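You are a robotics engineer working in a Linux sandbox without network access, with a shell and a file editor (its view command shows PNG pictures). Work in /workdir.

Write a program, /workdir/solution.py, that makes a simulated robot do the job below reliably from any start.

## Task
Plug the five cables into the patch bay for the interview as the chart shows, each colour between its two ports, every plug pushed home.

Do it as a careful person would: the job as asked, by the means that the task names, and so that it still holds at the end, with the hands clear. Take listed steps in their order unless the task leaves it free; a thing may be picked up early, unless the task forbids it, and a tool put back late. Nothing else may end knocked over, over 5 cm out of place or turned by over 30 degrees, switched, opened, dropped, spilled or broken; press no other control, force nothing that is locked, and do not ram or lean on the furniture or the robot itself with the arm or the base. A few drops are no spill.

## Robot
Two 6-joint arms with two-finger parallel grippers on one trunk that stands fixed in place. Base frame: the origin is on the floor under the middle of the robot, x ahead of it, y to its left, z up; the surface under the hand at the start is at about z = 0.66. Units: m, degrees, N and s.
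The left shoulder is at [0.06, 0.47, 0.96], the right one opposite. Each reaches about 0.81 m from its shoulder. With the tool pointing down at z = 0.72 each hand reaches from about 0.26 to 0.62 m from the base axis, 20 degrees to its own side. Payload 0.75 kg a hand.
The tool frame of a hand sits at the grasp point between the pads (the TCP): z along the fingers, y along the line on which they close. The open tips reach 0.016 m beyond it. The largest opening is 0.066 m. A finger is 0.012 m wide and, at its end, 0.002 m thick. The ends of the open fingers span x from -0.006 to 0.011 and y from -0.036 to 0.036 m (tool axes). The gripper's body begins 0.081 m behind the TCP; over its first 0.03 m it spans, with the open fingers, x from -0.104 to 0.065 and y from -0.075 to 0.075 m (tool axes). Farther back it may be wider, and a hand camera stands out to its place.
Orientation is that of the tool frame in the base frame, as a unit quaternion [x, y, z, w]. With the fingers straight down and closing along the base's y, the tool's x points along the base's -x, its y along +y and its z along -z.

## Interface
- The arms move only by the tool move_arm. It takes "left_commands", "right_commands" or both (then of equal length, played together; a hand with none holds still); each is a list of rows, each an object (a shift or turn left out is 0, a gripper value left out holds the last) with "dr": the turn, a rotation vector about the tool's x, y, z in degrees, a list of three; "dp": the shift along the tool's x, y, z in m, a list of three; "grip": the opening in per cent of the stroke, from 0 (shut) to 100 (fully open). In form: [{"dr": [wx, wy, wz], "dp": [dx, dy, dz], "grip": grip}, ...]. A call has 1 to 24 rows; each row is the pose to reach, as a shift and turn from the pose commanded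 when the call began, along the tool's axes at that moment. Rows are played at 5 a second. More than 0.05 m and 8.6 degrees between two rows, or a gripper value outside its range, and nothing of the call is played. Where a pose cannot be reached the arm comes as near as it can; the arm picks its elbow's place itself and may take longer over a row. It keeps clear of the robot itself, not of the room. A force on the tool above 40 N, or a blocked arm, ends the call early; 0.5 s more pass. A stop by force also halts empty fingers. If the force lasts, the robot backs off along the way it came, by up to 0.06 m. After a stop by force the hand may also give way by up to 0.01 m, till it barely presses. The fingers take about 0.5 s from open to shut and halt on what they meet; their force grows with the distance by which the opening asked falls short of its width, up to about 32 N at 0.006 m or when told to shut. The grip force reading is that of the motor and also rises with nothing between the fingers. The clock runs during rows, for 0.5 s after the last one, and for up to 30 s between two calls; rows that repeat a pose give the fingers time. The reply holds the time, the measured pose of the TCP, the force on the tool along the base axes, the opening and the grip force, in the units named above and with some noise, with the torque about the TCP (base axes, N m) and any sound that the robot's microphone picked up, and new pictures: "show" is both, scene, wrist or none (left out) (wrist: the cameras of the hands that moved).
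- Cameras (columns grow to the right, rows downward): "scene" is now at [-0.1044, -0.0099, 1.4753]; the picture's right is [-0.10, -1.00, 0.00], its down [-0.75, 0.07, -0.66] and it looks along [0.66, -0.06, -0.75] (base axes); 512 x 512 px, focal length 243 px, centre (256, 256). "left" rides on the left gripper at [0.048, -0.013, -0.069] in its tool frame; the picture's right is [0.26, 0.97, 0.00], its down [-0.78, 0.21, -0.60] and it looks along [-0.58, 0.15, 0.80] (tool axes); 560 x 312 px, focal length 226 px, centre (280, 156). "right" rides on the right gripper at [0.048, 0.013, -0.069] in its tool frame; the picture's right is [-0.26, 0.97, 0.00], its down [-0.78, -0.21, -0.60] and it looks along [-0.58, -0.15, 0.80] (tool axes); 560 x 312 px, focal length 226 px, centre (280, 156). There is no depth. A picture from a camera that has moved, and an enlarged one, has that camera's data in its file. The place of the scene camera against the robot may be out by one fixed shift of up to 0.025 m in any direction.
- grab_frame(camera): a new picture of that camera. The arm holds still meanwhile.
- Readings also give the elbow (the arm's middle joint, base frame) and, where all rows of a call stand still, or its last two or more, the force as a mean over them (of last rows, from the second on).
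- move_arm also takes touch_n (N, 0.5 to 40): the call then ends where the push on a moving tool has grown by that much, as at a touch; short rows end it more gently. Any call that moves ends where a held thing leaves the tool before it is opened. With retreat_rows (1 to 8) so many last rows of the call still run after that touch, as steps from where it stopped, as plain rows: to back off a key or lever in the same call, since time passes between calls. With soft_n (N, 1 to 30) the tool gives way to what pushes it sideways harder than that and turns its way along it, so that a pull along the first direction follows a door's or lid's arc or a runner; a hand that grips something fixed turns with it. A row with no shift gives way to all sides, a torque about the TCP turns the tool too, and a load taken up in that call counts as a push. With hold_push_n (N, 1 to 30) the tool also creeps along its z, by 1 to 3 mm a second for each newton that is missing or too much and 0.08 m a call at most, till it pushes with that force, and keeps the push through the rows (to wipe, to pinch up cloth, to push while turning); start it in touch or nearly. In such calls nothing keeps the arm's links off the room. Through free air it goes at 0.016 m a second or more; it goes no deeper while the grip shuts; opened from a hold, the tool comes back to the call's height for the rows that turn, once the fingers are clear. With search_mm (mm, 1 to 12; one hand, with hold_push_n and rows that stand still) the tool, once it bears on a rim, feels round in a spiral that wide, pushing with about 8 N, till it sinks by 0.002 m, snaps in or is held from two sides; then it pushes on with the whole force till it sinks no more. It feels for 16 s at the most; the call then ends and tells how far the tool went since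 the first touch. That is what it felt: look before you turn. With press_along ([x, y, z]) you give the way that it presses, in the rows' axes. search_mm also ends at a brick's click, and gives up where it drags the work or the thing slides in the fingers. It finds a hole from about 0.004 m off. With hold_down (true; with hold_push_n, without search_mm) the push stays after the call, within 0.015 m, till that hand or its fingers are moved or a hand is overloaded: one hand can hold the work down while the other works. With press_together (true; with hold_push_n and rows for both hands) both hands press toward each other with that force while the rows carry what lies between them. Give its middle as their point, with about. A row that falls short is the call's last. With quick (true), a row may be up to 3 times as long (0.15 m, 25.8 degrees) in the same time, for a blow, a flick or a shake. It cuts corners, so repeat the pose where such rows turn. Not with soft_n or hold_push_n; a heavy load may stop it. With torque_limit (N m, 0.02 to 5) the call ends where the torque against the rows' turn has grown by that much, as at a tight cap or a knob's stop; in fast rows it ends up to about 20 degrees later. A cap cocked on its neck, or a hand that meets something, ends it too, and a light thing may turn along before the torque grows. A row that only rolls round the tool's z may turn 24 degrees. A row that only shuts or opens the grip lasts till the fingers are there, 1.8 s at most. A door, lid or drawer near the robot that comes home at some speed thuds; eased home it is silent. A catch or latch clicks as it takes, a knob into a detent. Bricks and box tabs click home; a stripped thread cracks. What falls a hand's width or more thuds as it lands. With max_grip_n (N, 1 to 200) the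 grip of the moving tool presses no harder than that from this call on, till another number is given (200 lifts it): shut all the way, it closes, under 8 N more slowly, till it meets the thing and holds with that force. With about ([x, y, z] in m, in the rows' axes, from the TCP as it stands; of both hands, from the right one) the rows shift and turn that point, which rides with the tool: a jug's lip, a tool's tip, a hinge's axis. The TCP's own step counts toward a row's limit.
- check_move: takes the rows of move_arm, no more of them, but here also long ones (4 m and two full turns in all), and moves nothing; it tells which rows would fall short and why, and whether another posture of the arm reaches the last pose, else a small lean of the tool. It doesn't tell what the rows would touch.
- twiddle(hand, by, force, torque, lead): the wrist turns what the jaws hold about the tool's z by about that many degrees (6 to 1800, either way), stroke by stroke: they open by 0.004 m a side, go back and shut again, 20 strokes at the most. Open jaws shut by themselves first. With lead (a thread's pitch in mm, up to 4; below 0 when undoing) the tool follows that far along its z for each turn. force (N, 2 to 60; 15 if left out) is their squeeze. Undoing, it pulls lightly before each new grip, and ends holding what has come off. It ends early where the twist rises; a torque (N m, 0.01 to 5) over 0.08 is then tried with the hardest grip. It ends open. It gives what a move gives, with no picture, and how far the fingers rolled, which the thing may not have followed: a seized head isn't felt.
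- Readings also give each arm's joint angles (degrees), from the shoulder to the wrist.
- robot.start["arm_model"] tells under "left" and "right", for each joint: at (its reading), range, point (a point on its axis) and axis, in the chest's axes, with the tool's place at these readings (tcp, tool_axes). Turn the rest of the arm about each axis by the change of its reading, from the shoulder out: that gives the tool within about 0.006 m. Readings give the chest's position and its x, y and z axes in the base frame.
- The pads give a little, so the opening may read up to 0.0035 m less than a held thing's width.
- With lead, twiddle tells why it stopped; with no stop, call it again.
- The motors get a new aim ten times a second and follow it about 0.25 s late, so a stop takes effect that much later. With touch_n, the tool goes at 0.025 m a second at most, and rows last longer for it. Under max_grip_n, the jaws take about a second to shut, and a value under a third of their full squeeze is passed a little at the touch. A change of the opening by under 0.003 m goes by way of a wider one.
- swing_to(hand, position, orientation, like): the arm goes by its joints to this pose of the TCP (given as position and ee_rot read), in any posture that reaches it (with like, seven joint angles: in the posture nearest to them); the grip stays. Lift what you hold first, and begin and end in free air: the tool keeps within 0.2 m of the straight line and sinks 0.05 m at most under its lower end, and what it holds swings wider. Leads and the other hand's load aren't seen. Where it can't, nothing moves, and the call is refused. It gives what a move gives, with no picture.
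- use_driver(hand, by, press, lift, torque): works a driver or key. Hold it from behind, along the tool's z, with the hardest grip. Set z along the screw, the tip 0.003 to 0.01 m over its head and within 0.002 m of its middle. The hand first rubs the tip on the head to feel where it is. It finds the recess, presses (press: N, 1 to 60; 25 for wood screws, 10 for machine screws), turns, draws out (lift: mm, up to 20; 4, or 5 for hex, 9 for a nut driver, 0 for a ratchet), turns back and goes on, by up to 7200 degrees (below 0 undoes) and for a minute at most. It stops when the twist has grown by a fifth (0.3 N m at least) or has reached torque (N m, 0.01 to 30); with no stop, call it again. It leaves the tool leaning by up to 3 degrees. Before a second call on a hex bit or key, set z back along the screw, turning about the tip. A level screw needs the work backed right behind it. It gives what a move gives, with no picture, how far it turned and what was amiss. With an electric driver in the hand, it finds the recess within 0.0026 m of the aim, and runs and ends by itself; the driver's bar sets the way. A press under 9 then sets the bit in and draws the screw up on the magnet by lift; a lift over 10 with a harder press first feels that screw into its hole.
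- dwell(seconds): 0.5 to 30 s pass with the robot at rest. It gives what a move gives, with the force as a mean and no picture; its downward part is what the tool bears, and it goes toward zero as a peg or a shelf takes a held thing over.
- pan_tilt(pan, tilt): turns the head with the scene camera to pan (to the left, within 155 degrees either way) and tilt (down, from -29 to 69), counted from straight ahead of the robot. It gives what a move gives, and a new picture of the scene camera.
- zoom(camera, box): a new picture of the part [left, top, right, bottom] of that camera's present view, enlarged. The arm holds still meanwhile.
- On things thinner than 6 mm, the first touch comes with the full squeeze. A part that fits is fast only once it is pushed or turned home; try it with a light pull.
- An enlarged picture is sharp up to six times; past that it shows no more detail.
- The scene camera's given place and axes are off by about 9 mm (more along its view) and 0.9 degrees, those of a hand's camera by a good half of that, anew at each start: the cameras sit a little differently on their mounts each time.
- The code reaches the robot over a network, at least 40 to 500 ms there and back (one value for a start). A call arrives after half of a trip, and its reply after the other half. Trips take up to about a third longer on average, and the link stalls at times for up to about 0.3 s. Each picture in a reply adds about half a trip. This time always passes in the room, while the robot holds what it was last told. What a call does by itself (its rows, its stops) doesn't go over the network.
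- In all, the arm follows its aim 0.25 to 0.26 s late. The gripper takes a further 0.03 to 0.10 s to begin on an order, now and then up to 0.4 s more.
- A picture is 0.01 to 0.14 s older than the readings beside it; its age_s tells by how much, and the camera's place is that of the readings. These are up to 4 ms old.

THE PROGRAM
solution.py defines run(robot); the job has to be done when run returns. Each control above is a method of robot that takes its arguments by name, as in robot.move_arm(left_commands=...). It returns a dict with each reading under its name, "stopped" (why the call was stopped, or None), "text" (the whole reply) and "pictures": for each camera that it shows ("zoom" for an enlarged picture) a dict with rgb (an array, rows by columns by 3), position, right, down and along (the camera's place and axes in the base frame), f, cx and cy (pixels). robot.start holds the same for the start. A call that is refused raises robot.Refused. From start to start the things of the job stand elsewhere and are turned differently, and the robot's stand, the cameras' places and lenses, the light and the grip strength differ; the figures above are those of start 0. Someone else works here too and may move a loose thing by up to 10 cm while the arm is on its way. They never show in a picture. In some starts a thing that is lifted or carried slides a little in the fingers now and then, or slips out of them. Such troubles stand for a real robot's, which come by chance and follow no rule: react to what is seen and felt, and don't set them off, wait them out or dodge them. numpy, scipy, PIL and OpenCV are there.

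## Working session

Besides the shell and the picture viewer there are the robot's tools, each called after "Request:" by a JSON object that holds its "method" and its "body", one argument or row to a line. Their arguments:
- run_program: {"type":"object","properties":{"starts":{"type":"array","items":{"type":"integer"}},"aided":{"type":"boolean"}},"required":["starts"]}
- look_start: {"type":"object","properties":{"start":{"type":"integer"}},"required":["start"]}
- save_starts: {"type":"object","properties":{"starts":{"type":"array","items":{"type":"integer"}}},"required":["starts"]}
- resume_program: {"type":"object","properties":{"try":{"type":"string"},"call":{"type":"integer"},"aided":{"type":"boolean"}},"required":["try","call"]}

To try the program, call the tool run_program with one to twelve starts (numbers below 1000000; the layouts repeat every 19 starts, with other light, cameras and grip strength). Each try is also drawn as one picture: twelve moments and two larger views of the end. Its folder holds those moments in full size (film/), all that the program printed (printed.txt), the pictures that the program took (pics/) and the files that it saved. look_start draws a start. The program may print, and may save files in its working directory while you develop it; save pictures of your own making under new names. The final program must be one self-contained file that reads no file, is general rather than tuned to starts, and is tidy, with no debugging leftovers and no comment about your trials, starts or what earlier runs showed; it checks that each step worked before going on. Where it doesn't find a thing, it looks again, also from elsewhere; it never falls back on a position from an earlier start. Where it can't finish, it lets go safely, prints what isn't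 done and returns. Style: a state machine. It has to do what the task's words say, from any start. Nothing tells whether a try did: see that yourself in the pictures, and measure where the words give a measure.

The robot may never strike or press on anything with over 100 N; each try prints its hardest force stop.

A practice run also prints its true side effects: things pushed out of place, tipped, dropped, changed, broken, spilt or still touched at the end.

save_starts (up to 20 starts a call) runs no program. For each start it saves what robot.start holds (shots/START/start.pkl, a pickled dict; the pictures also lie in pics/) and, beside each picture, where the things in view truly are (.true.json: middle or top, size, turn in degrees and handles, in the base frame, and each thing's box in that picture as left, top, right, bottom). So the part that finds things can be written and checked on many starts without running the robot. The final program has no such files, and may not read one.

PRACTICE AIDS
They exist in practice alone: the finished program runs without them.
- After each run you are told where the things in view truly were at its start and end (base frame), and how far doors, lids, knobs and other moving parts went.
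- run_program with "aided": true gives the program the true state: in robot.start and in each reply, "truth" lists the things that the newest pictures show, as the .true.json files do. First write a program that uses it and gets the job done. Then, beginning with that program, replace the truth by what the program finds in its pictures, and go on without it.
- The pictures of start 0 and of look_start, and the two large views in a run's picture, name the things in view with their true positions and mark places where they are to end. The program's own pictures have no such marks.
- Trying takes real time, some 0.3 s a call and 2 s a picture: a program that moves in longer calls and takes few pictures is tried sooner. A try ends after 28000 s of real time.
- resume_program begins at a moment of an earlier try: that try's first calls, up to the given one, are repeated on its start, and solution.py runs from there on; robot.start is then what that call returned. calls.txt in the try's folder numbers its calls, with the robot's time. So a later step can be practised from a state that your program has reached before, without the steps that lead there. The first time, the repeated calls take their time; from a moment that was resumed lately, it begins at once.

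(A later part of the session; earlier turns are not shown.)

Request:
{"method": "run_program", "body": {
  "starts": [6,8,10,11],
  "aided": true
}}

```text
start 6: the program ran to its end; ended at 1252 s after 879 calls; force stops 0; side effects: none; picture: runs/022_start6/film.png
truly, at the start (base frame, m): red patch cable middle [0.412, 0.405, 0.667]; red jack plug middle [0.558, 0.38, 0.671], turned -92.0 degrees; blue patch cable middle [0.41, 0.327, 0.667]; blue jack plug middle [0.557, 0.342, 0.671], turned -92.0 degrees; blue jack plug middle [0.555, 0.302, 0.671], turned -92.0 degrees; yellow patch cable middle [0.407, 0.249, 0.667]; yellow jack plug middle [0.554, 0.264, 0.671], turned -92.0 degrees; yellow jack plug middle [0.553, 0.224, 0.671], turned -92.0 degrees; green patch cable middle [0.406, -0.438, 0.667]; green jack plug middle [0.55, -0.405, 0.671], turned -85.0 degrees; green jack plug middle [0.554, -0.445, 0.671], turned -85.0 degrees; purple patch cable middle [0.413, -0.516, 0.667]; purple jack plug middle [0.557, -0.482, 0.671], turned -85.0 degrees; purple jack plug middle [0.561, -0.522, 0.671], turned -85.0 degrees; patch bay middle [0.515, -0.06, 0.704], turned -90.0 degrees; wide cable tray middle [0.446, 0.326, 0.666], turned -92.0 degrees
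truly, at the end (base frame, m): red patch cable middle [0.322, -0.081, 0.686]; red jack plug middle [0.453, -0.06, 0.705], turned -82.0 degrees; red jack plug middle [0.462, -0.131, 0.705], turned -83.0 degrees; blue patch cable middle [0.317, -0.082, 0.681]; blue jack plug middle [0.446, -0.025, 0.705], turned -82.0 degrees; blue jack plug middle [0.457, -0.096, 0.705], turned -82.0 degrees; yellow patch cable middle [0.355, -0.106, 0.681]; yellow jack plug middle [0.442, 0.011, 0.705], turned -82.0 degrees; yellow jack plug middle [0.471, -0.203, 0.705], turned -86.0 degrees; green patch cable middle [0.342, -0.076, 0.694]; green jack plug middle [0.438, 0.047, 0.705], turned -84.0 degrees; green jack plug middle [0.466, -0.167, 0.705], turned -83.0 degrees; purple patch cable middle [0.367, -0.09, 0.697]; purple jack plug middle [0.434, 0.082, 0.705], turned -82.0 degrees; purple jack plug middle [0.476, -0.238, 0.705], turned -83.0 degrees; narrow cable tray middle [0.447, -0.474, 0.666], turned -85.0 degrees

start 8: the program ran to its end; ended at 834 s after 708 calls; force stops 0; side effects: none; picture: runs/022_start8/film.png
truly, at the start (base frame, m): red patch cable middle [0.417, 0.39, 0.667]; red jack plug middle [0.562, 0.418, 0.671], turned -87.0 degrees; red jack plug middle [0.564, 0.378, 0.671], turned -87.0 degrees; blue patch cable middle [0.421, 0.312, 0.667]; blue jack plug middle [0.566, 0.34, 0.671], turned -87.0 degrees; blue jack plug middle [0.569, 0.3, 0.671], turned -87.0 degrees; yellow patch cable middle [0.426, 0.234, 0.667]; yellow jack plug middle [0.571, 0.262, 0.671], turned -87.0 degrees; yellow jack plug middle [0.573, 0.222, 0.671], turned -87.0 degrees; green patch cable middle [0.432, -0.426, 0.667]; green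 jack plug middle [0.578, -0.402, 0.671], turned -88.0 degrees; green jack plug middle [0.579, -0.442, 0.671], turned -88.0 degrees; purple patch cable middle [0.435, -0.504, 0.667]; purple jack plug middle [0.58, -0.48, 0.671], turned -88.0 degrees; patch bay middle [0.565, -0.11, 0.704], turned -90.0 degrees; wide cable tray middle [0.458, 0.314, 0.666], turned -87.0 degrees
truly, at the end (base frame, m): red patch cable middle [0.355, -0.089, 0.681]; red jack plug middle [0.483, -0.092, 0.705], turned 101.0 degrees; red jack plug middle [0.482, -0.164, 0.705], turned -89.0 degrees; blue patch cable middle [0.346, -0.087, 0.679]; blue jack plug middle [0.482, -0.056, 0.705], turned 93.0 degrees; blue jack plug middle [0.482, -0.128, 0.705], turned -90.0 degrees; yellow patch cable middle [0.374, -0.128, 0.685]; yellow jack plug middle [0.482, -0.02, 0.705], turned -89.0 degrees; yellow jack plug middle [0.483, -0.236, 0.705], turned -90.0 degrees; green patch cable middle [0.368, -0.093, 0.688]; green jack plug middle [0.482, 0.016, 0.705], turned -90.0 degrees; green jack plug middle [0.483, -0.2, 0.705], turned -90.0 degrees; purple patch cable middle [0.41, -0.138, 0.702]; purple jack plug middle [0.482, 0.052, 0.705], turned -89.0 degrees; purple jack plug middle [0.482, -0.272, 0.705], turned -91.0 degrees; narrow cable tray middle [0.471, -0.464, 0.666], turned -88.0 degrees

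start 10: the program ran to its end; ended at 924 s after 690 calls; force stops 0; side effects: none; picture: runs/022_start10/film.png
truly, at the start (base frame, m): red patch cable middle [0.373, 0.371, 0.667]; red jack plug middle [0.514, 0.416, 0.671], turned -80.0 degrees; red jack plug middle [0.52, 0.376, 0.671], turned -80.0 degrees; blue patch cable middle [0.386, 0.295, 0.667]; blue jack plug middle [0.527, 0.339, 0.671], turned -80.0 degrees; blue jack plug middle [0.533, 0.299, 0.671], turned -80.0 degrees; yellow patch cable middle [0.399, 0.218, 0.667]; yellow jack plug middle [0.54, 0.262, 0.671], turned -80.0 degrees; yellow jack plug middle [0.546, 0.222, 0.671], turned -80.0 degrees; green patch cable middle [0.39, -0.447, 0.667]; green jack plug middle [0.53, -0.401, 0.671], turned -79.0 degrees; green jack plug middle [0.537, -0.44, 0.671], turned -79.0 degrees; purple patch cable middle [0.404, -0.524, 0.667]; purple jack plug middle [0.544, -0.477, 0.671], turned -79.0 degrees; purple jack plug middle [0.552, -0.517, 0.671], turned -79.0 degrees; patch bay middle [0.565, -0.11, 0.704], turned -90.0 degrees
truly, at the end (base frame, m): red patch cable middle [0.351, -0.104, 0.683]; red jack plug middle [0.483, -0.088, 0.705], turned 97.0 degrees; red jack plug middle [0.482, -0.16, 0.705], turned 89.0 degrees; blue patch cable middle [0.351, -0.101, 0.681]; blue jack plug middle [0.483, -0.052, 0.705], turned 94.0 degrees; blue jack plug middle [0.483, -0.125, 0.705], turned 89.0 degrees; yellow patch cable middle [0.375, -0.123, 0.681]; yellow jack plug middle [0.484, -0.017, 0.705], turned -91.0 degrees; yellow jack plug middle [0.48, -0.232, 0.705], turned -92.0 degrees; green patch cable middle [0.383, -0.082, 0.688]; green jack plug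 middle [0.486, 0.019, 0.705], turned -91.0 degrees; green jack plug middle [0.481, -0.196, 0.705], turned -92.0 degrees; purple patch cable middle [0.412, -0.132, 0.704]; purple jack plug middle [0.486, 0.055, 0.705], turned -111.0 degrees; purple jack plug middle [0.48, -0.268, 0.705], turned -92.0 degrees; narrow cable tray middle [0.433, -0.479, 0.666], turned -79.0 degrees

start 11: the program ran to its end; ended at 834 s after 699 calls; force stops 0; side effects: none; picture: runs/022_start11/film.png
truly, at the start (base frame, m): red patch cable middle [0.334, 0.484, 0.667]; red jack plug middle [0.48, 0.509, 0.671], turned -88.0 degrees; red jack plug middle [0.481, 0.469, 0.671], turned -88.0 degrees; blue patch cable middle [0.336, 0.406, 0.667]; blue jack plug middle [0.482, 0.431, 0.671], turned -88.0 degrees; blue jack plug middle [0.483, 0.391, 0.671], turned -88.0 degrees; yellow patch cable middle [0.339, 0.329, 0.667]; yellow jack plug middle [0.485, 0.353, 0.671], turned -88.0 degrees; yellow jack plug middle [0.486, 0.313, 0.671], turned -88.0 degrees; green patch cable middle [0.418, -0.341, 0.667]; purple patch cable middle [0.402, -0.417, 0.667]; purple jack plug middle [0.549, -0.428, 0.671], turned -102.0 degrees; purple jack plug middle [0.541, -0.468, 0.671], turned -102.0 degrees; patch bay middle [0.515, -0.01, 0.704], turned -90.0 degrees; wide cable tray middle [0.373, 0.408, 0.666], turned -88.0 degrees; narrow cable tray middle [0.446, -0.387, 0.666], turned -102.0 degrees
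truly, at the end (base frame, m): red patch cable middle [0.31, 0.022, 0.683]; red jack plug middle [0.44, 0.016, 0.705], turned 89.0 degrees; red jack plug middle [0.436, -0.056, 0.705], turned -93.0 degrees; blue patch cable middle [0.303, 0.015, 0.68]; blue jack plug middle [0.442, 0.052, 0.705], turned -92.0 degrees; blue jack plug middle [0.438, -0.02, 0.705], turned -93.0 degrees; yellow patch cable middle [0.336, -0.015, 0.682]; yellow jack plug middle [0.442, 0.088, 0.705], turned -92.0 degrees; yellow jack plug middle [0.433, -0.128, 0.705], turned -102.0 degrees; green patch cable middle [0.326, 0.019, 0.688]; green jack plug middle [0.445, 0.124, 0.705], turned -92.0 degrees; green jack plug middle [0.434, -0.091, 0.705], turned -93.0 degrees; purple patch cable middle [0.374, -0.032, 0.706]; purple jack plug middle [0.447, 0.16, 0.705], turned 91.0 degrees; purple jack plug middle [0.431, -0.163, 0.705], turned -94.0 degrees; wide cable tray middle [0.373, 0.408, 0.666], turned -88.0 degrees
```

```bash
cd /workdir; ls; wc -l src/*.py; cat build.sh; cat sb.sh
```

```text
__pycache__
build.sh
dev.py
exp_pre.py
fitk.py
fitk2.py
geo.py
held.pkl
k2.py
kin.py
lg.sh
lib0.py
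lib1.py
m.png
m2.png
mkset.py
mont.py
pics
runs
sb.sh
set_scene.pkl
shots
show.py
solution.py
src
src_017
src_018
start0
t1.py
t10.py
t11.py
t12.py
t13.py
t14.py
t15.py
t16.py
t17.py
t18.py
t19.py
t2.py
t20.py
t21.py
t22.py
t23.py
t24.py
t25.py
t26.py
t27.py
t28.py
t29.py
t3.py
t30.py
t31.py
t4.py
t5.py
t6.py
t7.py
t8.py
t9.py
   237 src/a_arm.py
   506 src/b_see.py
   240 src/c_hand.py
   162 src/d_port.py
    45 src/e1.py
    74 src/e2.py
    39 src/e3.py
    13 src/e4.py
    18 src/e5.py
    16 src/e6.py
    79 src/e_chart.py
   463 src/f_job.py
    37 src/x_dev.py
  1929 total
cd /workdir/src; cat a_arm.py b_see.py c_hand.py d_port.py $(ls e_chart.py 2>/dev/null) f_job.py x_dev.py > ../solution.py; python -m py_compile ../solution.py
grep -v '^\s*$' /workdir/runs/$1/printed.txt | grep -e ' route ' -e Setback -e ' stop ' -e 'pushed.*False' -e 'Not done' -e 'All five' -e 'lay_down' -e grip_again -e Error -e abandon | sed 's/ | true mid/ |/; s/ bay \[.*//; s/ route / /; s/stopped in row . (\(left\|right\) hand): //' | awk '{ if ($5 ~ /^[0-9]+$/ && ($6=="pin"||$6=="barrel")) print $1,$2,$3,$4,$5,$6,$7,$8,$9,$11,$12,$14,$15,$(NF-2),$(NF-1); else print }' | cut -c1-${2:-130}
```

```bash
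cd /workdir; cat t27.py; cat t26.py; ls -d */022* 022* 2>/dev/null
```

```text
from t26 import *
import sys
for run in sys.argv[1:]:
  print(run)
  for k,(side,colour,index,cur) in enumerate(pushes(run)):
    if not cur: continue
    print(' %2d %s%-2d'%(k,side[0],index),'tilt',cur[0][5],'->',cur[-1][5],'yaw',cur[0][6],'->',cur[-1][6],' '.join('%d:%.0f'%(c[1],c[2][0]) for c in cur))
from dev import *
import re
def pushes(run):
    L=load(run); E={e['n']:e for e in L if 'n' in e}; cur=[]; colour=None
    for e in L:
        s=e.get('trace','')
        m=re.search(r' route (\w+) (\d+)',s)
        if m: colour,index=m.group(1),int(m.group(2))
        m=re.search(r'#(\d+) ([lr]) push (\S+) \[(.*?)\] \[(.*?)\]',s)
        if m:
            n=int(m.group(1)); r=E[n]['r']; side={'l':'left','r':'right'}[m.group(2)]
            t=[t for t in r['truth'] if t['name']==colour+' jack plug']
            if not t: continue
            t=min(t,key=lambda t:norm(np.array(t['centre'])-r[side+'_position']))
            rows=len(E[n]['args'][side+'_commands'])
            cur.append((n,float(m.group(3)),np.array(m.group(4).split(),float),np.array(m.group(5).split(),float),np.array(t['centre'])*1000,t['tilt']-90,(t['yaw']+180)%180-90,rows,t))
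        if ' pushed ' in s:
            yield side,colour,index,cur; cur=[]
if __name__=='__main__':
  run=sys.argv[1]
  for k,(side,colour,index,cur) in enumerate(pushes(run)):
    if str(k) in sys.argv[2:]:
        print(side,colour,index)
        for n,F,tip,f,c,tilt,yaw,rows,t in cur: print(' #%d F%d'%(n,F),tip,f,'true',(c-cur[0][4]).round(),'z',round(c[2]-705),'tilt',tilt,'yaw',yaw,'w' if rows>4 else '')
runs/022_start10
runs/022_start11
runs/022_start6
runs/022_start8
```

```bash
cd /workdir; python t27.py 022_start6 022_start11 022_start10 022_start8; sh sb.sh 022_start6; sh sb.sh 022_start11
```

```text
022_start6
  0 l3  tilt 0 -> 1 yaw 0.0 -> 0.0 0:0 0:1 1:2 3:2 3:2
  1 l3  tilt 0 -> -1 yaw 0.0 -> -1.0 0:-0 0:1 0:1 1:2 3:6 3:9 3:11 3:11 3:15 3:17 4:17 6:18 6:18 8:19 10:20 12:25 12:29
  2 r9  tilt -1 -> -3 yaw -5.0 -> -57.0 0:1 0:5 0:7 0:10 0:11 1:12 3:15 4:16 6:18 6:17 8:18 8:19 10:20 10:20 12:24 12:26 12:26 14:37
  3 r9  tilt 1 -> 1 yaw -48.0 -> -56.0 4:27 4:28 6:29
  4 l4  tilt 1 -> 2 yaw 3.0 -> 3.0 0:1 0:1 1:1 3:5 3:11 3:12 3:12 3:12 3:12 4:12 6:16 6:16 8:17 8:17 10:18 12:19 12:19 14:20 16:20
  5 l4  tilt 1 -> 2 yaw 3.0 -> 2.0 4:18 6:18 8:19 10:19 12:24 12:27
  6 r6  tilt 0 -> -1 yaw 2.0 -> 1.0 0:1 0:2 0:4 0:6 0:8 0:9 0:10 1:11 3:12 3:13 3:15 3:16 4:16 6:18 6:18 8:20 8:20 10:22 10:24 10:26 10:27 10:28 12:30
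  7 l5  tilt 1 -> 0 yaw 2.0 -> 2.0 0:1 0:2 0:3 1:7 1:8 1:10 1:11 3:13 3:15 3:16 4:17 4:17 6:18 6:18 8:19 10:20 12:20 14:28 14:31
  8 r7  tilt 0 -> -2 yaw 2.0 -> 1.0 0:-1 0:-0 1:3 1:6 1:9 1:11 1:12 3:13 3:15 4:17 4:17 6:19 6:19 8:19 10:20 12:22 12:23 14:26 14:26 16:32
  9 r7  tilt 1 -> 1 yaw 4.0 -> 4.0 4:27 4:27 6:27 8:28 10:30
 10 r8  tilt -1 -> -2 yaw 4.0 -> 4.0 0:0 0:3 0:3 1:7 1:11 1:12 1:14 1:16 4:17 4:18 4:19 6:20 6:20 8:21 10:23 10:24 10:25 12:28 12:29 14:35
 11 r2  tilt 0 -> -1 yaw 5.0 -> 8.0 0:-0 0:2 0:3 1:7 1:10 1:12 1:13 3:14 3:17 4:18 4:18 6:20 6:20 8:21 8:21 10:25 10:27 10:29 10:31
 12 r10 tilt -3 -> -3 yaw 6.0 -> 6.0 0:0 0:4 0:6 0:10 0:11 1:12 1:13 3:16 4:17 4:17 6:19 6:19 8:20 8:20 10:23 10:25 10:26 10:28 10:31 10:34
 13 r10 tilt 0 -> -1 yaw 6.0 -> 7.0 4:20 6:21 6:21 8:24 8:26 8:26 10:31 10:32
 14 r10 tilt 0 -> 1 yaw 7.0 -> 7.0 4:29 4:29 6:30 6:31 8:32
 15 r1  tilt 0 -> -2 yaw 8.0 -> 10.0 0:-0 0:2 0:3 0:4 1:6 1:8 1:11 1:13 1:15 1:18 4:19 4:20 6:21 6:21 8:22 10:23 10:24 10:26 10:26 12:29 12:30 14:33
 16 l1  tilt 1 -> 0 yaw 8.0 -> 8.0 4:28 6:29 8:30
 17 r1  tilt 1 -> 1 yaw 7.0 -> 7.0 4:31 6:32 6:32
022_start11
  0 l3  tilt 0 -> 0 yaw 0.0 -> -1.0 0:1 0:4 0:6 0:8 0:10 0:11 1:12 3:15 4:17 4:18 6:19 6:19 8:20 10:22 10:23 10:25 10:27 10:28
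  1 r9  tilt 0 -> 0 yaw 1.0 -> -16.0 0:1 0:3 0:4 0:6 0:7 1:9 1:12 1:14 1:16 4:17 4:18 4:18 6:20 6:20 8:21 10:26 10:28 10:30
  2 l4  tilt 0 -> -1 yaw 0.0 -> 0.0 0:0 0:3 0:5 0:6 0:10 0:10 1:11 1:14 1:15 3:17 4:17 6:18 6:18 8:19 8:19 10:20 12:25 12:26 14:30
  3 r6  tilt 1 -> -1 yaw 2.0 -> 0.0 0:-0 0:1 0:1 1:2 3:7 3:10 3:13 3:14 3:14 3:14 3:14 4:17 4:17 6:18 8:18 10:19 12:20 12:20 14:26 14:30
  4 r5  tilt 1 -> 0 yaw 10.0 -> 2.0 0:1 0:2 1:3 3:8 3:12 3:18 4:19 4:19 6:20 8:21 8:21 10:25 10:26 10:29 10:31
  5 l7  tilt 0 -> 0 yaw 0.0 -> 0.0 0:1 0:2 1:4 1:9 1:11 1:12 3:12 3:12 3:14 3:17 4:18 6:18 8:20 8:20 10:24 10:24 12:27 12:27 14:31
  6 r8  tilt 1 -> 1 yaw 0.0 -> 0.0 0:-0 0:0 1:4 1:7 1:9 1:11 1:11 3:15 3:17 4:17 6:18 6:18 8:20 8:20 10:24 10:26 10:28
  7 l2  tilt -1 -> -1 yaw 1.0 -> 2.0 0:1 0:2 0:6 0:9 0:10 0:11 1:12 3:14 3:16 4:18 4:18 6:20 6:20 8:22 8:22 10:25 10:26 12:28 12:31
  8 r10 tilt 0 -> 0 yaw 0.0 -> 0.0 0:1 0:2 1:6 1:10 1:13 1:16 4:18 6:19 6:19 8:20 10:24 10:26 10:29
  9 l1  tilt -1 -> -3 yaw 8.0 -> 56.0 0:1 0:3 0:7 0:8 1:10 1:12 1:12 3:14 3:16 4:18 4:18 6:20 6:20 8:20 10:24 10:24 12:27 12:27 14:42
 10 l1  tilt 2 -> 1 yaw 27.0 -> 9.0 4:25 4:25 6:26 8:26 10:29
022_start10
  0 l3  tilt 1 -> -2 yaw 0.0 -> -1.0 0:1 0:2 1:5 1:7 1:8 3:9 3:9 3:10 3:10 3:11 4:11 6:14 6:16 6:16 8:18 8:18 10:18 12:20 12:20 14:22 14:23 16:25 16:26 16:26 16:28 16:28 16:29
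  1 r9  tilt 1 -> 0 yaw 0.0 -> -1.0 0:1 0:2 1:6 1:9 1:11 1:12 1:14 1:16 4:17 6:18 6:18 8:20 8:22 8:24 8:25 8:27 8:29
  2 r4  tilt 1 -> -1 yaw 13.0 -> -33.0 0:1 0:3 0:5 0:7 0:8 0:10 0:10 1:11 3:12 3:13 3:16 4:16 6:17 6:18 8:20 8:20 10:22 10:24 10:25 12:29
  3 r6  tilt 2 -> -1 yaw 2.0 -> -2.0 0:2 0:6 0:9 0:10 0:11 1:11 3:11 3:11 4:12 6:17 6:18 8:20 8:21 8:22 8:23 10:28 10:30
  4 r5  tilt 1 -> -1 yaw 9.0 -> -23.0 0:0 0:2 0:4 0:6 0:9 0:10 0:11 1:11 3:13 3:14 3:15 4:16 6:18 6:18 8:19 10:23 10:23 12:28 12:30
  5 r7  tilt 1 -> -1 yaw 1.0 -> -1.0 0:1 0:2 1:2 3:6 3:10 3:13 3:16 4:16 6:18 6:18 8:19 8:19 10:23 10:24 10:26 10:29
  6 r8  tilt 1 -> -1 yaw -1.0 -> 0.0 0:1 0:3 0:6 0:9 0:10 0:11 1:11 3:14 3:17 4:17 6:18 6:19 8:20 10:22 10:23 10:24 12:28 12:30
  7 l2  tilt 1 -> -1 yaw 57.0 -> 87.0 0:2 0:2 1:2 3:7 3:10 3:10 3:12 3:14 3:15 4:16 6:17 8:18 10:19 10:19 12:25 12:25 14:29
  8 r10 tilt 1 -> -1 yaw 0.0 -> -1.0 0:1 0:3 0:7 0:8 0:10 1:12 1:13 1:15 4:16 6:18 6:18 8:22 8:23 8:24 8:26 8:28
  9 l1  tilt 1 -> -2 yaw -68.0 -> -86.0 0:0 0:1 1:5 1:6 1:8 1:8 3:9 3:10 3:10 3:10 3:11 4:11 6:16 6:16 8:18 8:18 10:19 10:19 12:21 12:21 14:24 14:25 14:26 16:32
022_start8
  0 l3  tilt 1 -> 0 yaw 0.0 -> -1.0 0:1 0:2 1:2 3:6 3:10 3:11 3:14 3:17 4:17 6:18 8:18 10:22 10:22 12:26 12:27 14:29
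  1 r9  tilt 0 -> 0 yaw 0.0 -> 0.0 0:1 0:3 0:3 1:7 1:10 1:12 1:13 3:16 4:17 4:20 4:20 6:22 6:23 8:26 8:28 8:28 10:33
  2 r4  tilt 1 -> 0 yaw 14.0 -> 5.0 0:1 0:2 1:2 3:7 3:11 3:15 3:19 4:19 6:20 6:21 8:23 8:23 10:27 10:30
  3 r6  tilt 1 -> 0 yaw -1.0 -> 0.0 0:1 0:4 0:4 1:8 1:11 1:13 1:14 1:17 4:18 4:19 6:21 6:21 8:25 8:27 8:29 8:31
  4 r5  tilt 1 -> 1 yaw 34.0 -> 72.0 0:1 0:2 1:2 3:2 3:2
  5 r5  tilt 0 -> 0 yaw 22.0 -> 29.0 0:1 0:2 1:2 3:7 3:11 3:13 3:16 4:18 4:19 4:20 6:21 6:21 8:21 10:24 10:24 12:30 12:31
  6 r7  tilt 0 -> -1 yaw 0.0 -> -3.0 0:1 0:4 0:5 1:9 1:12 1:14 1:17 4:19 4:20 4:21 6:22 8:24 8:24 10:29 10:32
  7 r8  tilt -1 -> -1 yaw -1.0 -> 0.0 0:1 0:2 0:2 1:6 1:10 1:11 3:14 3:15 4:17 4:18 6:20 6:20 8:22 8:22 10:26 10:29 10:32
  8 l2  tilt 1 -> -1 yaw -2.0 -> 0.0 0:-1 0:2 0:4 0:5 0:7 0:9 0:9 1:10 3:13 3:15 3:16 4:16 6:16 8:17 10:18 10:18 12:21 12:22 12:22 14:26 14:28
  9 r10 tilt -1 -> -2 yaw 0.0 -> 0.0 0:1 0:3 0:4 1:8 1:13 1:15 4:18 4:18 6:20 6:20 8:22 8:22 10:25 10:26 12:31 12:34
 10 l1  tilt 1 -> 1 yaw -1.0 -> -1.0 0:-0 0:-0 1:-0 3:0 3:0
 11 l1  tilt 1 -> -1 yaw -1.0 -> 1.0 0:1 0:1 1:1 3:7 3:11 3:15 3:16 4:17 6:18 8:18 8:18 10:22 10:22 12:28 12:31
20 #20 l yellow 3 barrel 0 32 left [0.548 0.256 [0.999 -0.028 -67.6 14.9
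64 #51 l pushed 1.98 False | [6.0 0.0 -1.0] yaw 0 tilt 1
105 #80 l tug yellow [0.545 0.204 0.669] [0.396 0.170 0.668] 5 [-0.110 0.040 0.000] [43.7 39.8 99.5 -5.5 37.2 52.8]
120 #87 l stop the force on the tool changed by as much as was asked; the commanded pose now li
134 #97 l yellow 9 pin 0 -8 right [0.441 0.227 [0.820 0.572 10.3 53.5
229 #163 r pushed 36.62 False | [27.6 -0.3 1.0] yaw -57 tilt -3
237 #169 - === grip_again 
268 #195 l blue 4 barrel 0 36 left [0.550 0.334 [0.999 -0.005 64.3 -12.1
348 #247 l stop the arm was blocked; the commanded pose is now the measured one
349 #248 l pushed 19.83 False | [19.8 -1.2 -1.0] yaw 3 tilt 2
358 #254 - === grip_again 
403 #284 l blue 6 pin -12 5 right [0.484 0.210 [0.747 0.664 2.1 29.9
513 #365 l red 5 barrel 0 36 left [0.552 0.412 [0.999 -0.029 15.6 -13.1
604 #424 l red 7 pin 0 5 right [0.468 0.238 [0.501 0.864 -3.5 45.9
710 #498 r pushed 32.14 False | [26.0 0.4 1.0] yaw 1 tilt -2
718 #504 - === grip_again 
754 #532 r green 8 barrel 0 40 right [0.557 -0.456 [0.994 0.077 -7.3 -13.7
834 #586 r green 2 barrel 8 32 right [0.543 -0.407 [0.908 -0.419 74.4 -15.7
928 #645 r purple 10 barrel -8 40 right [0.565 -0.534 [0.995 0.039 7.6 -11.8
998 #691 r pushed 34.09 False | [19.7 -2.5 1.0] yaw 6 tilt -2
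1006 #697 - === grip_again 
1039 #721 r pushed 32.4 False | [28.7 -0.4 0.0] yaw 7 tilt -1
1048 #727 - === grip_again 
1077 #748 r pushed 32.24 False | [29.7 -0.4 0.0] yaw 7 tilt 1
1085 #755 r purple 1 barrel 8 36 right [0.559 -0.483 [0.798 -0.602 78.0 -19.7
1171 #809 r pushed 32.66 False | [27.1 -2.0 1.0] yaw 9 tilt -1
1181 #816 - === grip_again 
1219 #846 - === grip_again 
1243 #865 r pushed 32.09 False | [28.7 0.6 0.0] yaw 7 tilt 1
All five cables are plugged in as the chart shows.
16 #20 l yellow 3 barrel 0 32 left [0.470 0.362 [0.997 0.073 51.1 -16.2
34 #31 l stop the force on the tool changed by as much as was asked; the commanded pose now li
85 #79 l yellow 9 pin 0 5 right [0.458 0.310 [0.874 0.486 -4.2 38.6
160 #148 l blue 4 barrel 0 32 left [0.467 0.441 [0.995 0.083 21.6 -15.2
230 #200 l blue 6 pin 0 5 right [0.466 0.330 [0.637 0.771 -6.8 38.7
320 #276 l red 5 barrel 0 32 left [0.462 0.517 [0.996 0.076 -8.7 -16.3
Setback in pick: the red plug is not where it was
342 #293 l red 5 pin 0 5 right [0.462 0.517 [0.998 0.063 1.3 36.0
421 #360 l red 7 barrel 0 32 left [0.428 0.361 [0.556 0.831 -52.7 41.6
492 #414 r green 8 barrel 0 36 right [0.557 -0.381 [0.981 -0.194 74.5 -17.8
554 #466 r green 2 barrel 8 32 None [0.560 -0.327 [0.945 -0.328 -80.9 16.1
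Setback in pick: the fingers did not close on the green plug
583 #486 r green 2 pin 24 36 left [0.558 -0.329 [0.936 -0.353 17.1 -17.8
663 #557 r purple 10 barrel 0 36 right [0.541 -0.461 [0.978 -0.206 41.9 -17.1
719 #603 r purple 1 pin 24 30 left [0.555 -0.400 [0.751 -0.660 43.5 -15.3
797 #666 l pushed 41.56 False | [24.4 0.0 1.0] yaw 57 tilt -3
804 #672 - === grip_again 
All five cables are plugged in as the chart shows.
```

```bash
cd /workdir; cat src/a_arm.py src/d_port.py
```

```text
from collections import Counter
from contextlib import suppress

import numpy as np
import cv2
from PIL import Image, ImageDraw, ImageFont
from scipy import ndimage, optimize
from scipy.spatial.transform import Rotation

X, Y, Z = np.eye(3)
DOWN = np.diag([-1.0, 1.0, -1.0])


def turn(axis, degrees):
    return Rotation.from_rotvec(np.radians(degrees) * np.asarray(axis, float)).as_matrix()


def rotvec(matrix):
    return Rotation.from_matrix(matrix).as_rotvec()


def rotmat(vector):
    return Rotation.from_rotvec(vector).as_matrix()


def unit(vector):
    return vector / np.linalg.norm(vector, axis=-1, keepdims=True)


def norm(vector):
    return float(np.linalg.norm(vector))


def attitude(yaw=0.0, roll=0.0, lean=0.0):
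    """Tool axes for a plug that points along yaw, the fingers leaning toward its tip."""
    return turn(Z, yaw) @ turn(X, roll) @ turn(Y, -lean) @ DOWN


class Trouble(Exception):
    """A step did not work out."""


class Kinematics:
    """Forward and inverse kinematics of one arm's six moving joints."""

    JOINTS = [0, 1, 3, 4, 5, 6]

    def __init__(self, start, side):
        model, chest = start["arm_model"][side], np.array(start["chest position"])
        self.home = np.radians(model["at"])[self.JOINTS]
        self.limits = np.radians(model["range"])[self.JOINTS]
        self.points = np.array(model["point"])[self.JOINTS] + chest
        self.axes = unit(np.array(model["axis"])[self.JOINTS])
        self.tcp = np.array(model["tcp"]) + chest
        self.tool = Rotation.from_matrix(np.array(model["tool_axes"]).T).as_matrix()

    def forward(self, q):
        """Position, axes and Jacobian of the tool."""
        R, t, axes, points = np.eye(3), np.zeros(3), [], []
        for axis, point, step in zip(self.axes, self.points, rotmat(self.axes * (q - self.home)[:, None])):
            axes.append(R @ axis)
            points.append(R @ point + t)
            R, t = R @ step, R @ (point - step @ point) + t
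        p, axes = R @ self.tcp + t, np.array(axes)
        return p, R @ self.tool, np.vstack([np.cross(axes, p - np.array(points)).T, axes.T])

    def inverse(self, p, R, q, calm=0.0):
        """The joint angles next to q that reach the pose, or None.

        With calm, a nearly straight wrist gives up a little of the turn rather than spin the forearm.
        """
        first, forearm = q[3], np.eye(6)[3] * calm
        scale = np.array([10, 10, 10, 1, 1, 1, 1])
        for _ in range(50):
            here, axes, J = self.forward(q)
            error = scale * np.r_[p - here, rotvec(R @ axes.T), calm * (first - q[3])]
            J = scale[:, None] * np.vstack([J, forearm])
            step = np.linalg.solve(J.T @ J + 1e-6 * np.eye(6), J.T @ error)
            if np.abs(step).max() < 1e-4:
                return q if norm(p - here) < 0.001 else None
            q = q + step * min(1.0, 0.5 / np.abs(step).max())
        return None

    def postures(self, p, R):
        """The postures that reach the pose with some room left at every joint."""
        for wrist in (1.0, -1.0, 0.4):
            q = self.inverse(p, R, np.r_[self.home[:3], 0.0, wrist, 0.0], calm=0.02)
            if q is not None and 0.35 < q[2] < np.pi:
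                break
        else:
            return []
        found = []
        for twin in (q, q * [1, 1, 1, 1, -1, 1] + [0, 0, 0, np.pi, 0, np.pi]):
            twin = (twin + np.pi) % (2 * np.pi) - np.pi
            if np.all((twin > self.limits[:, 0] + 0.03) & (twin < self.limits[:, 1] - 0.03)):
                found.append(twin)
        return found


class Arm:
    """One arm: its readings, the pose that it was last told, and its moves."""

    STIFFNESS = np.array([70.0, 150, 150, 35, 70, 8])
    # Friction and sag: how far a joint's command has to lead, either way, before the joint follows.
    SLACK = np.radians([[-0.12, -2.0, -0.82, -0.22, -0.24, -0.12], [0.12, -0.28, 0.08, 0.18, 0.2, 0.12]])

    def __init__(self, robot, side):
        self.robot, self.side = robot, side
        self.sign = 1 if side == "left" else -1
        self.kin = Kinematics(robot.start, side)
        self.learnt = np.zeros((2, 6))
        self.read(robot.start)
        self.aim, self.aim_axes = self.p.copy(), self.R.copy()

    def read(self, reply):
        self.reply = reply
        self.p = np.array(reply[self.side + "_position"])
        self.R = Rotation.from_quat(reply[self.side + "_ee_rot"]).as_matrix()
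        self.q = np.radians(reply[self.side + "_joint angles"])[Kinematics.JOINTS]
        self.force = np.array(reply[self.side + "_ft_force"])
        self.width = reply[self.side + "_grip_width"]

    def take_reply(self, reply, p, R):
        """Notes where a call left the arm; tells whether it ran to its end."""
        self.read(reply)
        whole = not reply["stopped"] and "out of reach" not in reply["text"]
        self.aim, self.aim_axes = (p, R) if whole else (self.p.copy(), self.R.copy())
        trace(self, "stop", reply["stopped"] or "out of reach") if not whole else None
        if "left the tool" in (reply["stopped"] or ""):
            raise Trouble("the plug slipped out of the fingers")
        return whole

    def play(self, poses, grip=None, **options):
        """Sends the poses as rows."""
        for first in range(0, len(poses), 24):
            part = poses[first:first + 24]
            rows = [{"dp": (self.aim_axes.T @ (p - self.aim)).tolist(),
                     "dr": np.degrees(rotvec(self.aim_axes.T @ R)).tolist()} for p, R in part]
            if grip is not None:
                rows[0]["grip"] = float(np.clip(100 * grip / 0.066, 0, 100))
            if not self.take_reply(self.robot.move_arm(**{self.side + "_commands": rows}, **options), *part[-1]):
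                return False
        return True

    def steps_to(self, p, R, step):
        twist = rotvec(R @ self.aim_axes.T)
        count = int(max(1, np.ceil(norm(p - self.aim) / step), np.ceil(np.degrees(norm(twist)) / 5)))
        return [(self.aim + (p - self.aim) * k / count, rotmat(twist * k / count) @ self.aim_axes)
                for k in range(1, count + 1)]

    def shift(self, offset, step=0.02, **options):
        return self.play(self.steps_to(self.aim + offset, self.aim_axes, step), **options)

    def set_grip(self, width):
        return self.play([(self.aim, self.aim_axes)], grip=width)

    def rise(self, height):
        """Lifts the hand with the wrist as it is, which keeps a nearly straight wrist from spinning."""
        q, poses = self.q.copy(), []
        p0, R0, _ = self.kin.forward(q)
        count = int(np.ceil(height / 0.012))
        for _ in range(count):
            q[:3] += np.linalg.lstsq(self.kin.forward(q)[2][:3, :3], Z * height / count, rcond=0.05)[0]
            p, R, _ = self.kin.forward(q)
            poses.append((self.aim + p - p0, R @ R0.T @ self.aim_axes))
        return self.play(poses)

    def postures(self, p, R, flip_cost=0.0):
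        """The postures for the pose, the handiest first."""
        cost = lambda q: np.abs(q - self.q)[3:].sum() + 1.5 * abs(q[3]) + flip_cost * (q[4] * self.q[4] < 0)
        return sorted(self.kin.postures(p, R), key=cost)

    def swing(self, p, R, q):
        """Goes by the joints to the pose, in the posture q."""
        reply = self.robot.swing_to(hand=self.side, position=p.tolist(), like=np.degrees(np.insert(q, 2, 0)).tolist(),
                                    orientation=Rotation.from_matrix(R).as_quat().tolist())
        self.learnt[:] = 0
        return self.take_reply(reply, p, R)

    def can_glide(self, q):
        """Whether the wrist stays bent all the way to that posture."""
        return q[4] * self.q[4] > 0 and min(abs(q[4]), abs(self.q[4])) > np.radians(11)

    def glide(self, p, R, q):
        """Goes to the pose in rows along which all joints turn evenly."""
        poses = [self.kin.forward(between)[:2] for between in np.linspace(self.q, q, 21)]
        length = max(max(norm(b[0] - a[0]) / 0.028, np.degrees(norm(rotvec(b[1] @ a[1].T))) / 6) for a, b in zip(poses, poses[1:]))
        count = int(np.ceil(max(20 * length, np.degrees(np.abs(q - self.q).max()) / 8, 2)))
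        self.learnt[:] = 0
        return self.play([self.kin.forward(between)[:2] for between in np.linspace(self.q, q, count + 1)[1:-1]] + [(p, R)])

    def posed(self, change):
        """The reading that a change of the joints would bring, and the Jacobian there."""
        (p0, R0, _), (p, R, J) = self.kin.forward(self.q), self.kin.forward(self.q + change)
        return self.p + p - p0, R @ R0.T @ self.R, J

    def joints_to(self, p, R):
        """The small change of the joints that takes the tool from its reading to the pose."""
        scale, change = np.array([10, 10, 10, 1, 1, 1]), np.zeros(6)
        for _ in range(3):
            here, axes, J = self.posed(change)
            J, error = scale[:, None] * J, scale * np.r_[p - here, rotvec(R @ axes.T)]
            change += np.linalg.solve(J.T @ J + 3e-4 * np.eye(6), J.T @ error - 3e-4 * change)
        return change

    def slack(self):
        """The joints' slack; that of the shoulder grows with the reach."""
        reach = norm((self.p - self.kin.points[0])[:2])
        return self.SLACK * [1, reach / 0.5, 1, 1, 1, 1] + self.learnt

    def command_for(self, p, R, push=np.zeros(3), trim=0.0):
        """The command that takes up each joint's slack and brings the reading to the pose, or pushes that hard."""
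        wanted, lead = self.joints_to(p, R), self.joints_to(self.aim, self.aim_axes)
        give = self.kin.forward(self.q)[2][:3].T @ push / self.STIFFNESS + trim
        there, axes, _ = self.posed(np.clip(lead - give + 12 * wanted, *self.slack()) + give)
        return p + there - self.p, axes @ self.R.T @ R

    def steer(self, p, R, step=0.01, **options):
        """One move through free air toward the pose; the slack is learnt from how the joints follow."""
        before = self.q
        if not self.play(self.steps_to(*self.command_for(p, R), step), **options):
            return False
        lead, moved = self.joints_to(self.aim, self.aim_axes), self.q - before
        beyond, ways = lead - self.slack(), np.array([[-1], [1]])
        told = (ways * moved > np.radians(0.25)) | (ways * beyond > 0)
        self.learnt = np.clip(self.learnt + 0.3 * told * beyond, -0.01, 0.01)
        return True

    def settle(self, p, R, within, tries=3, **options):
        """Steers till the reading is that near to the pose."""
        for _ in range(tries):
            if not self.steer(p, R, **options):
                return False
            trace(self, "settle", (self.p - p) * 1000, np.degrees(rotvec(self.R @ R.T)))
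            if norm(self.p - p) < within and norm(rotvec(self.R @ R.T)) < 12 * within:
                break
        return True


# ---------------------------------------------------------------- plugging in

def port_roll(hand, index, lean):
    """The least roll toward its own side with which the hand can push a plug into the port, or None."""
    bay, port = hand.room.bay, hand.room.port(index)
    for roll in -hand.sign * np.array([0, 10, 18, 25]):
        R = bay.R @ attitude(0, roll, lean)
        postures = [hand.kin.postures(port + bay.R @ place, R) for place in ([-0.01, 0, 0.008], [-0.08, 0, 0.008])]
        if all(found and found[0][2] > np.radians(42) and abs(found[0][4]) > np.radians(14) for found in postures):
            return roll
    return None


class Docking:
    """Brings a hand to a port. The hand's readings are some degrees off, so its camera relates it to the bay."""

    DEPTH, MOST_FORCE = PIN_TIP - SEATED, 16.0

    def __init__(self, hand, index, roll):
        self.hand, self.index, self.roll = hand, index, roll
        self.ways = hand.room.bay.R
        self.anchor = self.place = self.seen_axes = None

    def note(self, bay):
        hand = self.hand
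        self.anchor, self.place, self.seen_axes = hand.p, (hand.p - bay.p) @ bay.R, bay.R

    def hand_place(self):
        """The tool's place in the bay's frame."""
        return self.place + (self.hand.p - self.anchor) @ self.ways

    def seen_at(self, point):
        """Where the hand's camera would now see a point of the bay's frame."""
        return self.hand.p + self.seen_axes @ (point - self.hand_place())

    def tip(self):
        """The plug's tip from the port, and the plug's axis, in the bay's frame."""
        hand = self.hand
        axes = self.seen_axes.T @ hand.R
        return self.hand_place() + axes @ (hand.centre + PIN_TIP * hand.axis) - port_place(self.index), axes @ hand.axis

    def pose(self, tip):
        """The reading at which the plug points into the bay with its tip there."""
        place, axes = self.hand.carrying(port_place(self.index) + tip - PIN_TIP * X, np.eye(3), self.roll)
        return self.anchor + self.ways @ (place - self.place), self.seen_axes @ axes

    def covered(self, view):
        """Where the fingers and the plug between them cover the picture."""
        hand, mask = self.hand, view.finger_mask()
        return mask | plug_mask(view, hand.p + hand.R @ hand.centre, hand.R @ hand.axis) if hand.holds() else mask

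    def survey(self, lean):
        """Finds the bay from above, a little toward its middle, where the ports can be told apart; returns its place."""
        hand, room = self.hand, self.hand.room
        for ahead, share, height in ((-0.095, 0.7, 0.12), (-0.125, 0.45, 0.115), (-0.065, 0.45, 0.145), (-0.11, 1.0, 0.14)):
            place = [ahead, share * port_place(self.index)[1], height]
            hand.travel(room.bay.p + self.ways @ place, self.ways @ attitude(0, self.roll, lean))
            view = hand.look()
            prior, pivot = Fit.guess(hand.p, self.ways, 0.016, 4.5), (hand.p - room.bay.p) @ self.ways
            bay = search_bay(view, prior, self.covered(view), room.filled, 50, (16, 12, 10, 8, 6, 4, 3, 2), pivot)
            trace(hand, "bay", (bay.p - room.bay.p) * 1000, np.degrees(rotvec(bay.R)), bay.met.sum(), bay.met.mean(), bay.margin)
            if bay.met.sum() > 150 and bay.met.mean() > 0.5 and bay.margin > 40:
                self.note(bay)
                return hand.p - self.ways @ self.place
        raise Trouble("the %s camera does not find the bay" % hand.side)

    def follow(self, view, shift, twist):
        """Takes the bay's pose anew from a picture."""
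        hand, covered = self.hand, self.covered(view)
        for index in hand.room.filled:
            covered |= plug_mask(view, self.seen_at(port_place(index) - SEATED * X), self.seen_axes[:, 0])
        port = self.seen_at(port_place(self.index))
        prior = Fit.guess(port, self.seen_axes, shift, twist)
        reaches = np.maximum(1.5, view.scale(port) * np.array([2 * shift, 1.4 * shift, shift, 0.0012, 0.0008, 0.0005]))
        outline = bay_outline(view, covered, port_place(self.index), hand.room.filled)
        seen = max((fit_edges(view, bay_image(view), outline, prior, reaches, 0.8, start) for start in prior.scatter(12)),
                   key=lambda fit: fit.met.sum())
        trace(hand, "follow", (seen.p - port) * 1000, np.degrees(rotvec(seen.R @ prior.R.T)), seen.met.sum(), seen.met.mean())
        if seen.met.sum() < 10 or seen.met.mean() < 0.35:
            return False
        self.note(Fit(seen.p - seen.R @ port_place(self.index), seen.R, seen.doubt))
        return True

    def come_down(self, colour):
        hand = self.hand
        hand.travel(*self.pose(np.array([-0.03, 0, 0.045])), hand.q)
        if not self.follow(hand.look(), 0.005, 1.2):
            raise Trouble("the bay is not where it was")
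        hand.settle(*self.pose(-0.018 * X), 0.002, 2, step=0.012)
        self.follow(hand.look(), 0.002, 0.4)
        self.follow(hand.see_held(colour), 0.001, 0.2)
        hand.steer(*self.pose(-0.01 * X), step=0.004)

    def line_up(self, colour):
        """Nudges the hand till the camera shows the tip right before the hole."""
        hand = self.hand
        for _ in range(4):
            for _ in range(6):
                hand.steer(*self.pose(-0.0045 * X), step=0.004)
                trace(hand, "creep", self.tip()[0] * 1000)
                if norm(self.tip()[0][1:]) < 0.0009:
                    break
            seen = self.follow(hand.see_held(colour), 0.001, 0.2)
            tip, axis = self.tip()
            trace(hand, "lined", tip * 1000, np.degrees(axis[1:]), seen, port=(colour, self.index))
            if norm(tip[1:]) < 0.0014 and norm(axis[1:]) < 0.045:
                return
        raise Trouble("the %s plug does not line up with its port" % colour)

    def enter(self):
        """Feeds the pin in along its line, too gently to do harm where the tip meets the panel; returns its depth."""
        hand, force, stalls = self.hand, 0.0, 0
        depth = self.tip()[0][0]
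        while depth < 0.015 and stalls < 4:
            command = hand.command_for(*self.pose(X * max(depth + 0.003, 0.001)), force * self.ways[:, 0])
            whole = hand.play(hand.steps_to(*command, 0.003))
            before, depth = depth, self.tip()[0][0]
            trace(hand, "push", force, self.tip()[0] * 1000, hand.force, hand.reply.get("heard", ""))
            stalls = 4 if not whole else stalls + 1 if depth - before < 0.0012 else 0
            if stalls:
                force = min(force + 1.5, 3)
        return depth

    def stray(self):
        """The change of the joints that brings the hand back to within the hole's play of its line."""
        hand = self.hand
        p, R = self.pose(self.tip()[0][0] * X)
        shift, twist = p - hand.p, rotvec(R @ hand.R.T)
        shift, twist = shift - np.clip(shift, -0.0005, 0.0005), twist - np.clip(twist, -0.006, 0.006)
        return hand.joints_to(hand.p + shift, rotmat(twist) @ hand.R)

    def press_home(self):
        """Presses on with a growing force, rocking it where the plug sticks; tells whether it was heard to snap home."""
        hand, force, stalls, trim = self.hand, 4.0, 0, np.zeros(6)
        depth = self.tip()[0][0]
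        while depth < self.DEPTH + 0.002 and (stalls < 3 or force < self.MOST_FORCE):
            if stalls:
                force = min(force + 2, self.MOST_FORCE)
            stray = self.stray()
            trim = np.clip(trim + 0.5 * stray, -0.015, 0.015)
            ahead, sides = hand.p + 0.001 * self.ways[:, 0], (0 * Y, Y, Z, -Y, -Z, 0 * Y) if stalls else (0 * Y,)
            commands = [hand.command_for(ahead, hand.R, self.ways @ (force * X + 2.5 * side), stray + trim) for side in sides]
            trace(hand, "trim", np.degrees(stray), np.degrees(trim), np.degrees(self.tip()[1][1:]))
            whole = hand.play(hand.steps_to(*commands[0], 0.003) + commands[1:])
            before, depth = depth, self.tip()[0][0]
            trace(hand, "push", force, self.tip()[0] * 1000, hand.force, hand.reply.get("heard", ""))
            if "snap" in str(hand.reply.get("heard", "")) and depth > self.DEPTH - 0.006:
                return True
            if not whole:
                break
            stalls = stalls + 1 if depth - before < 0.001 else 0
        return False

    def push(self):
        """Pushes the plug in and eases off; returns how deep the tip went and whether the plug snapped home."""
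        hand = self.hand
        snapped = self.enter() > 0.007 and self.press_home()
        depth = self.tip()[0][0]
        hand.play(hand.steps_to(*hand.command_for(hand.p, hand.R), 0.004))
        return depth, snapped
```

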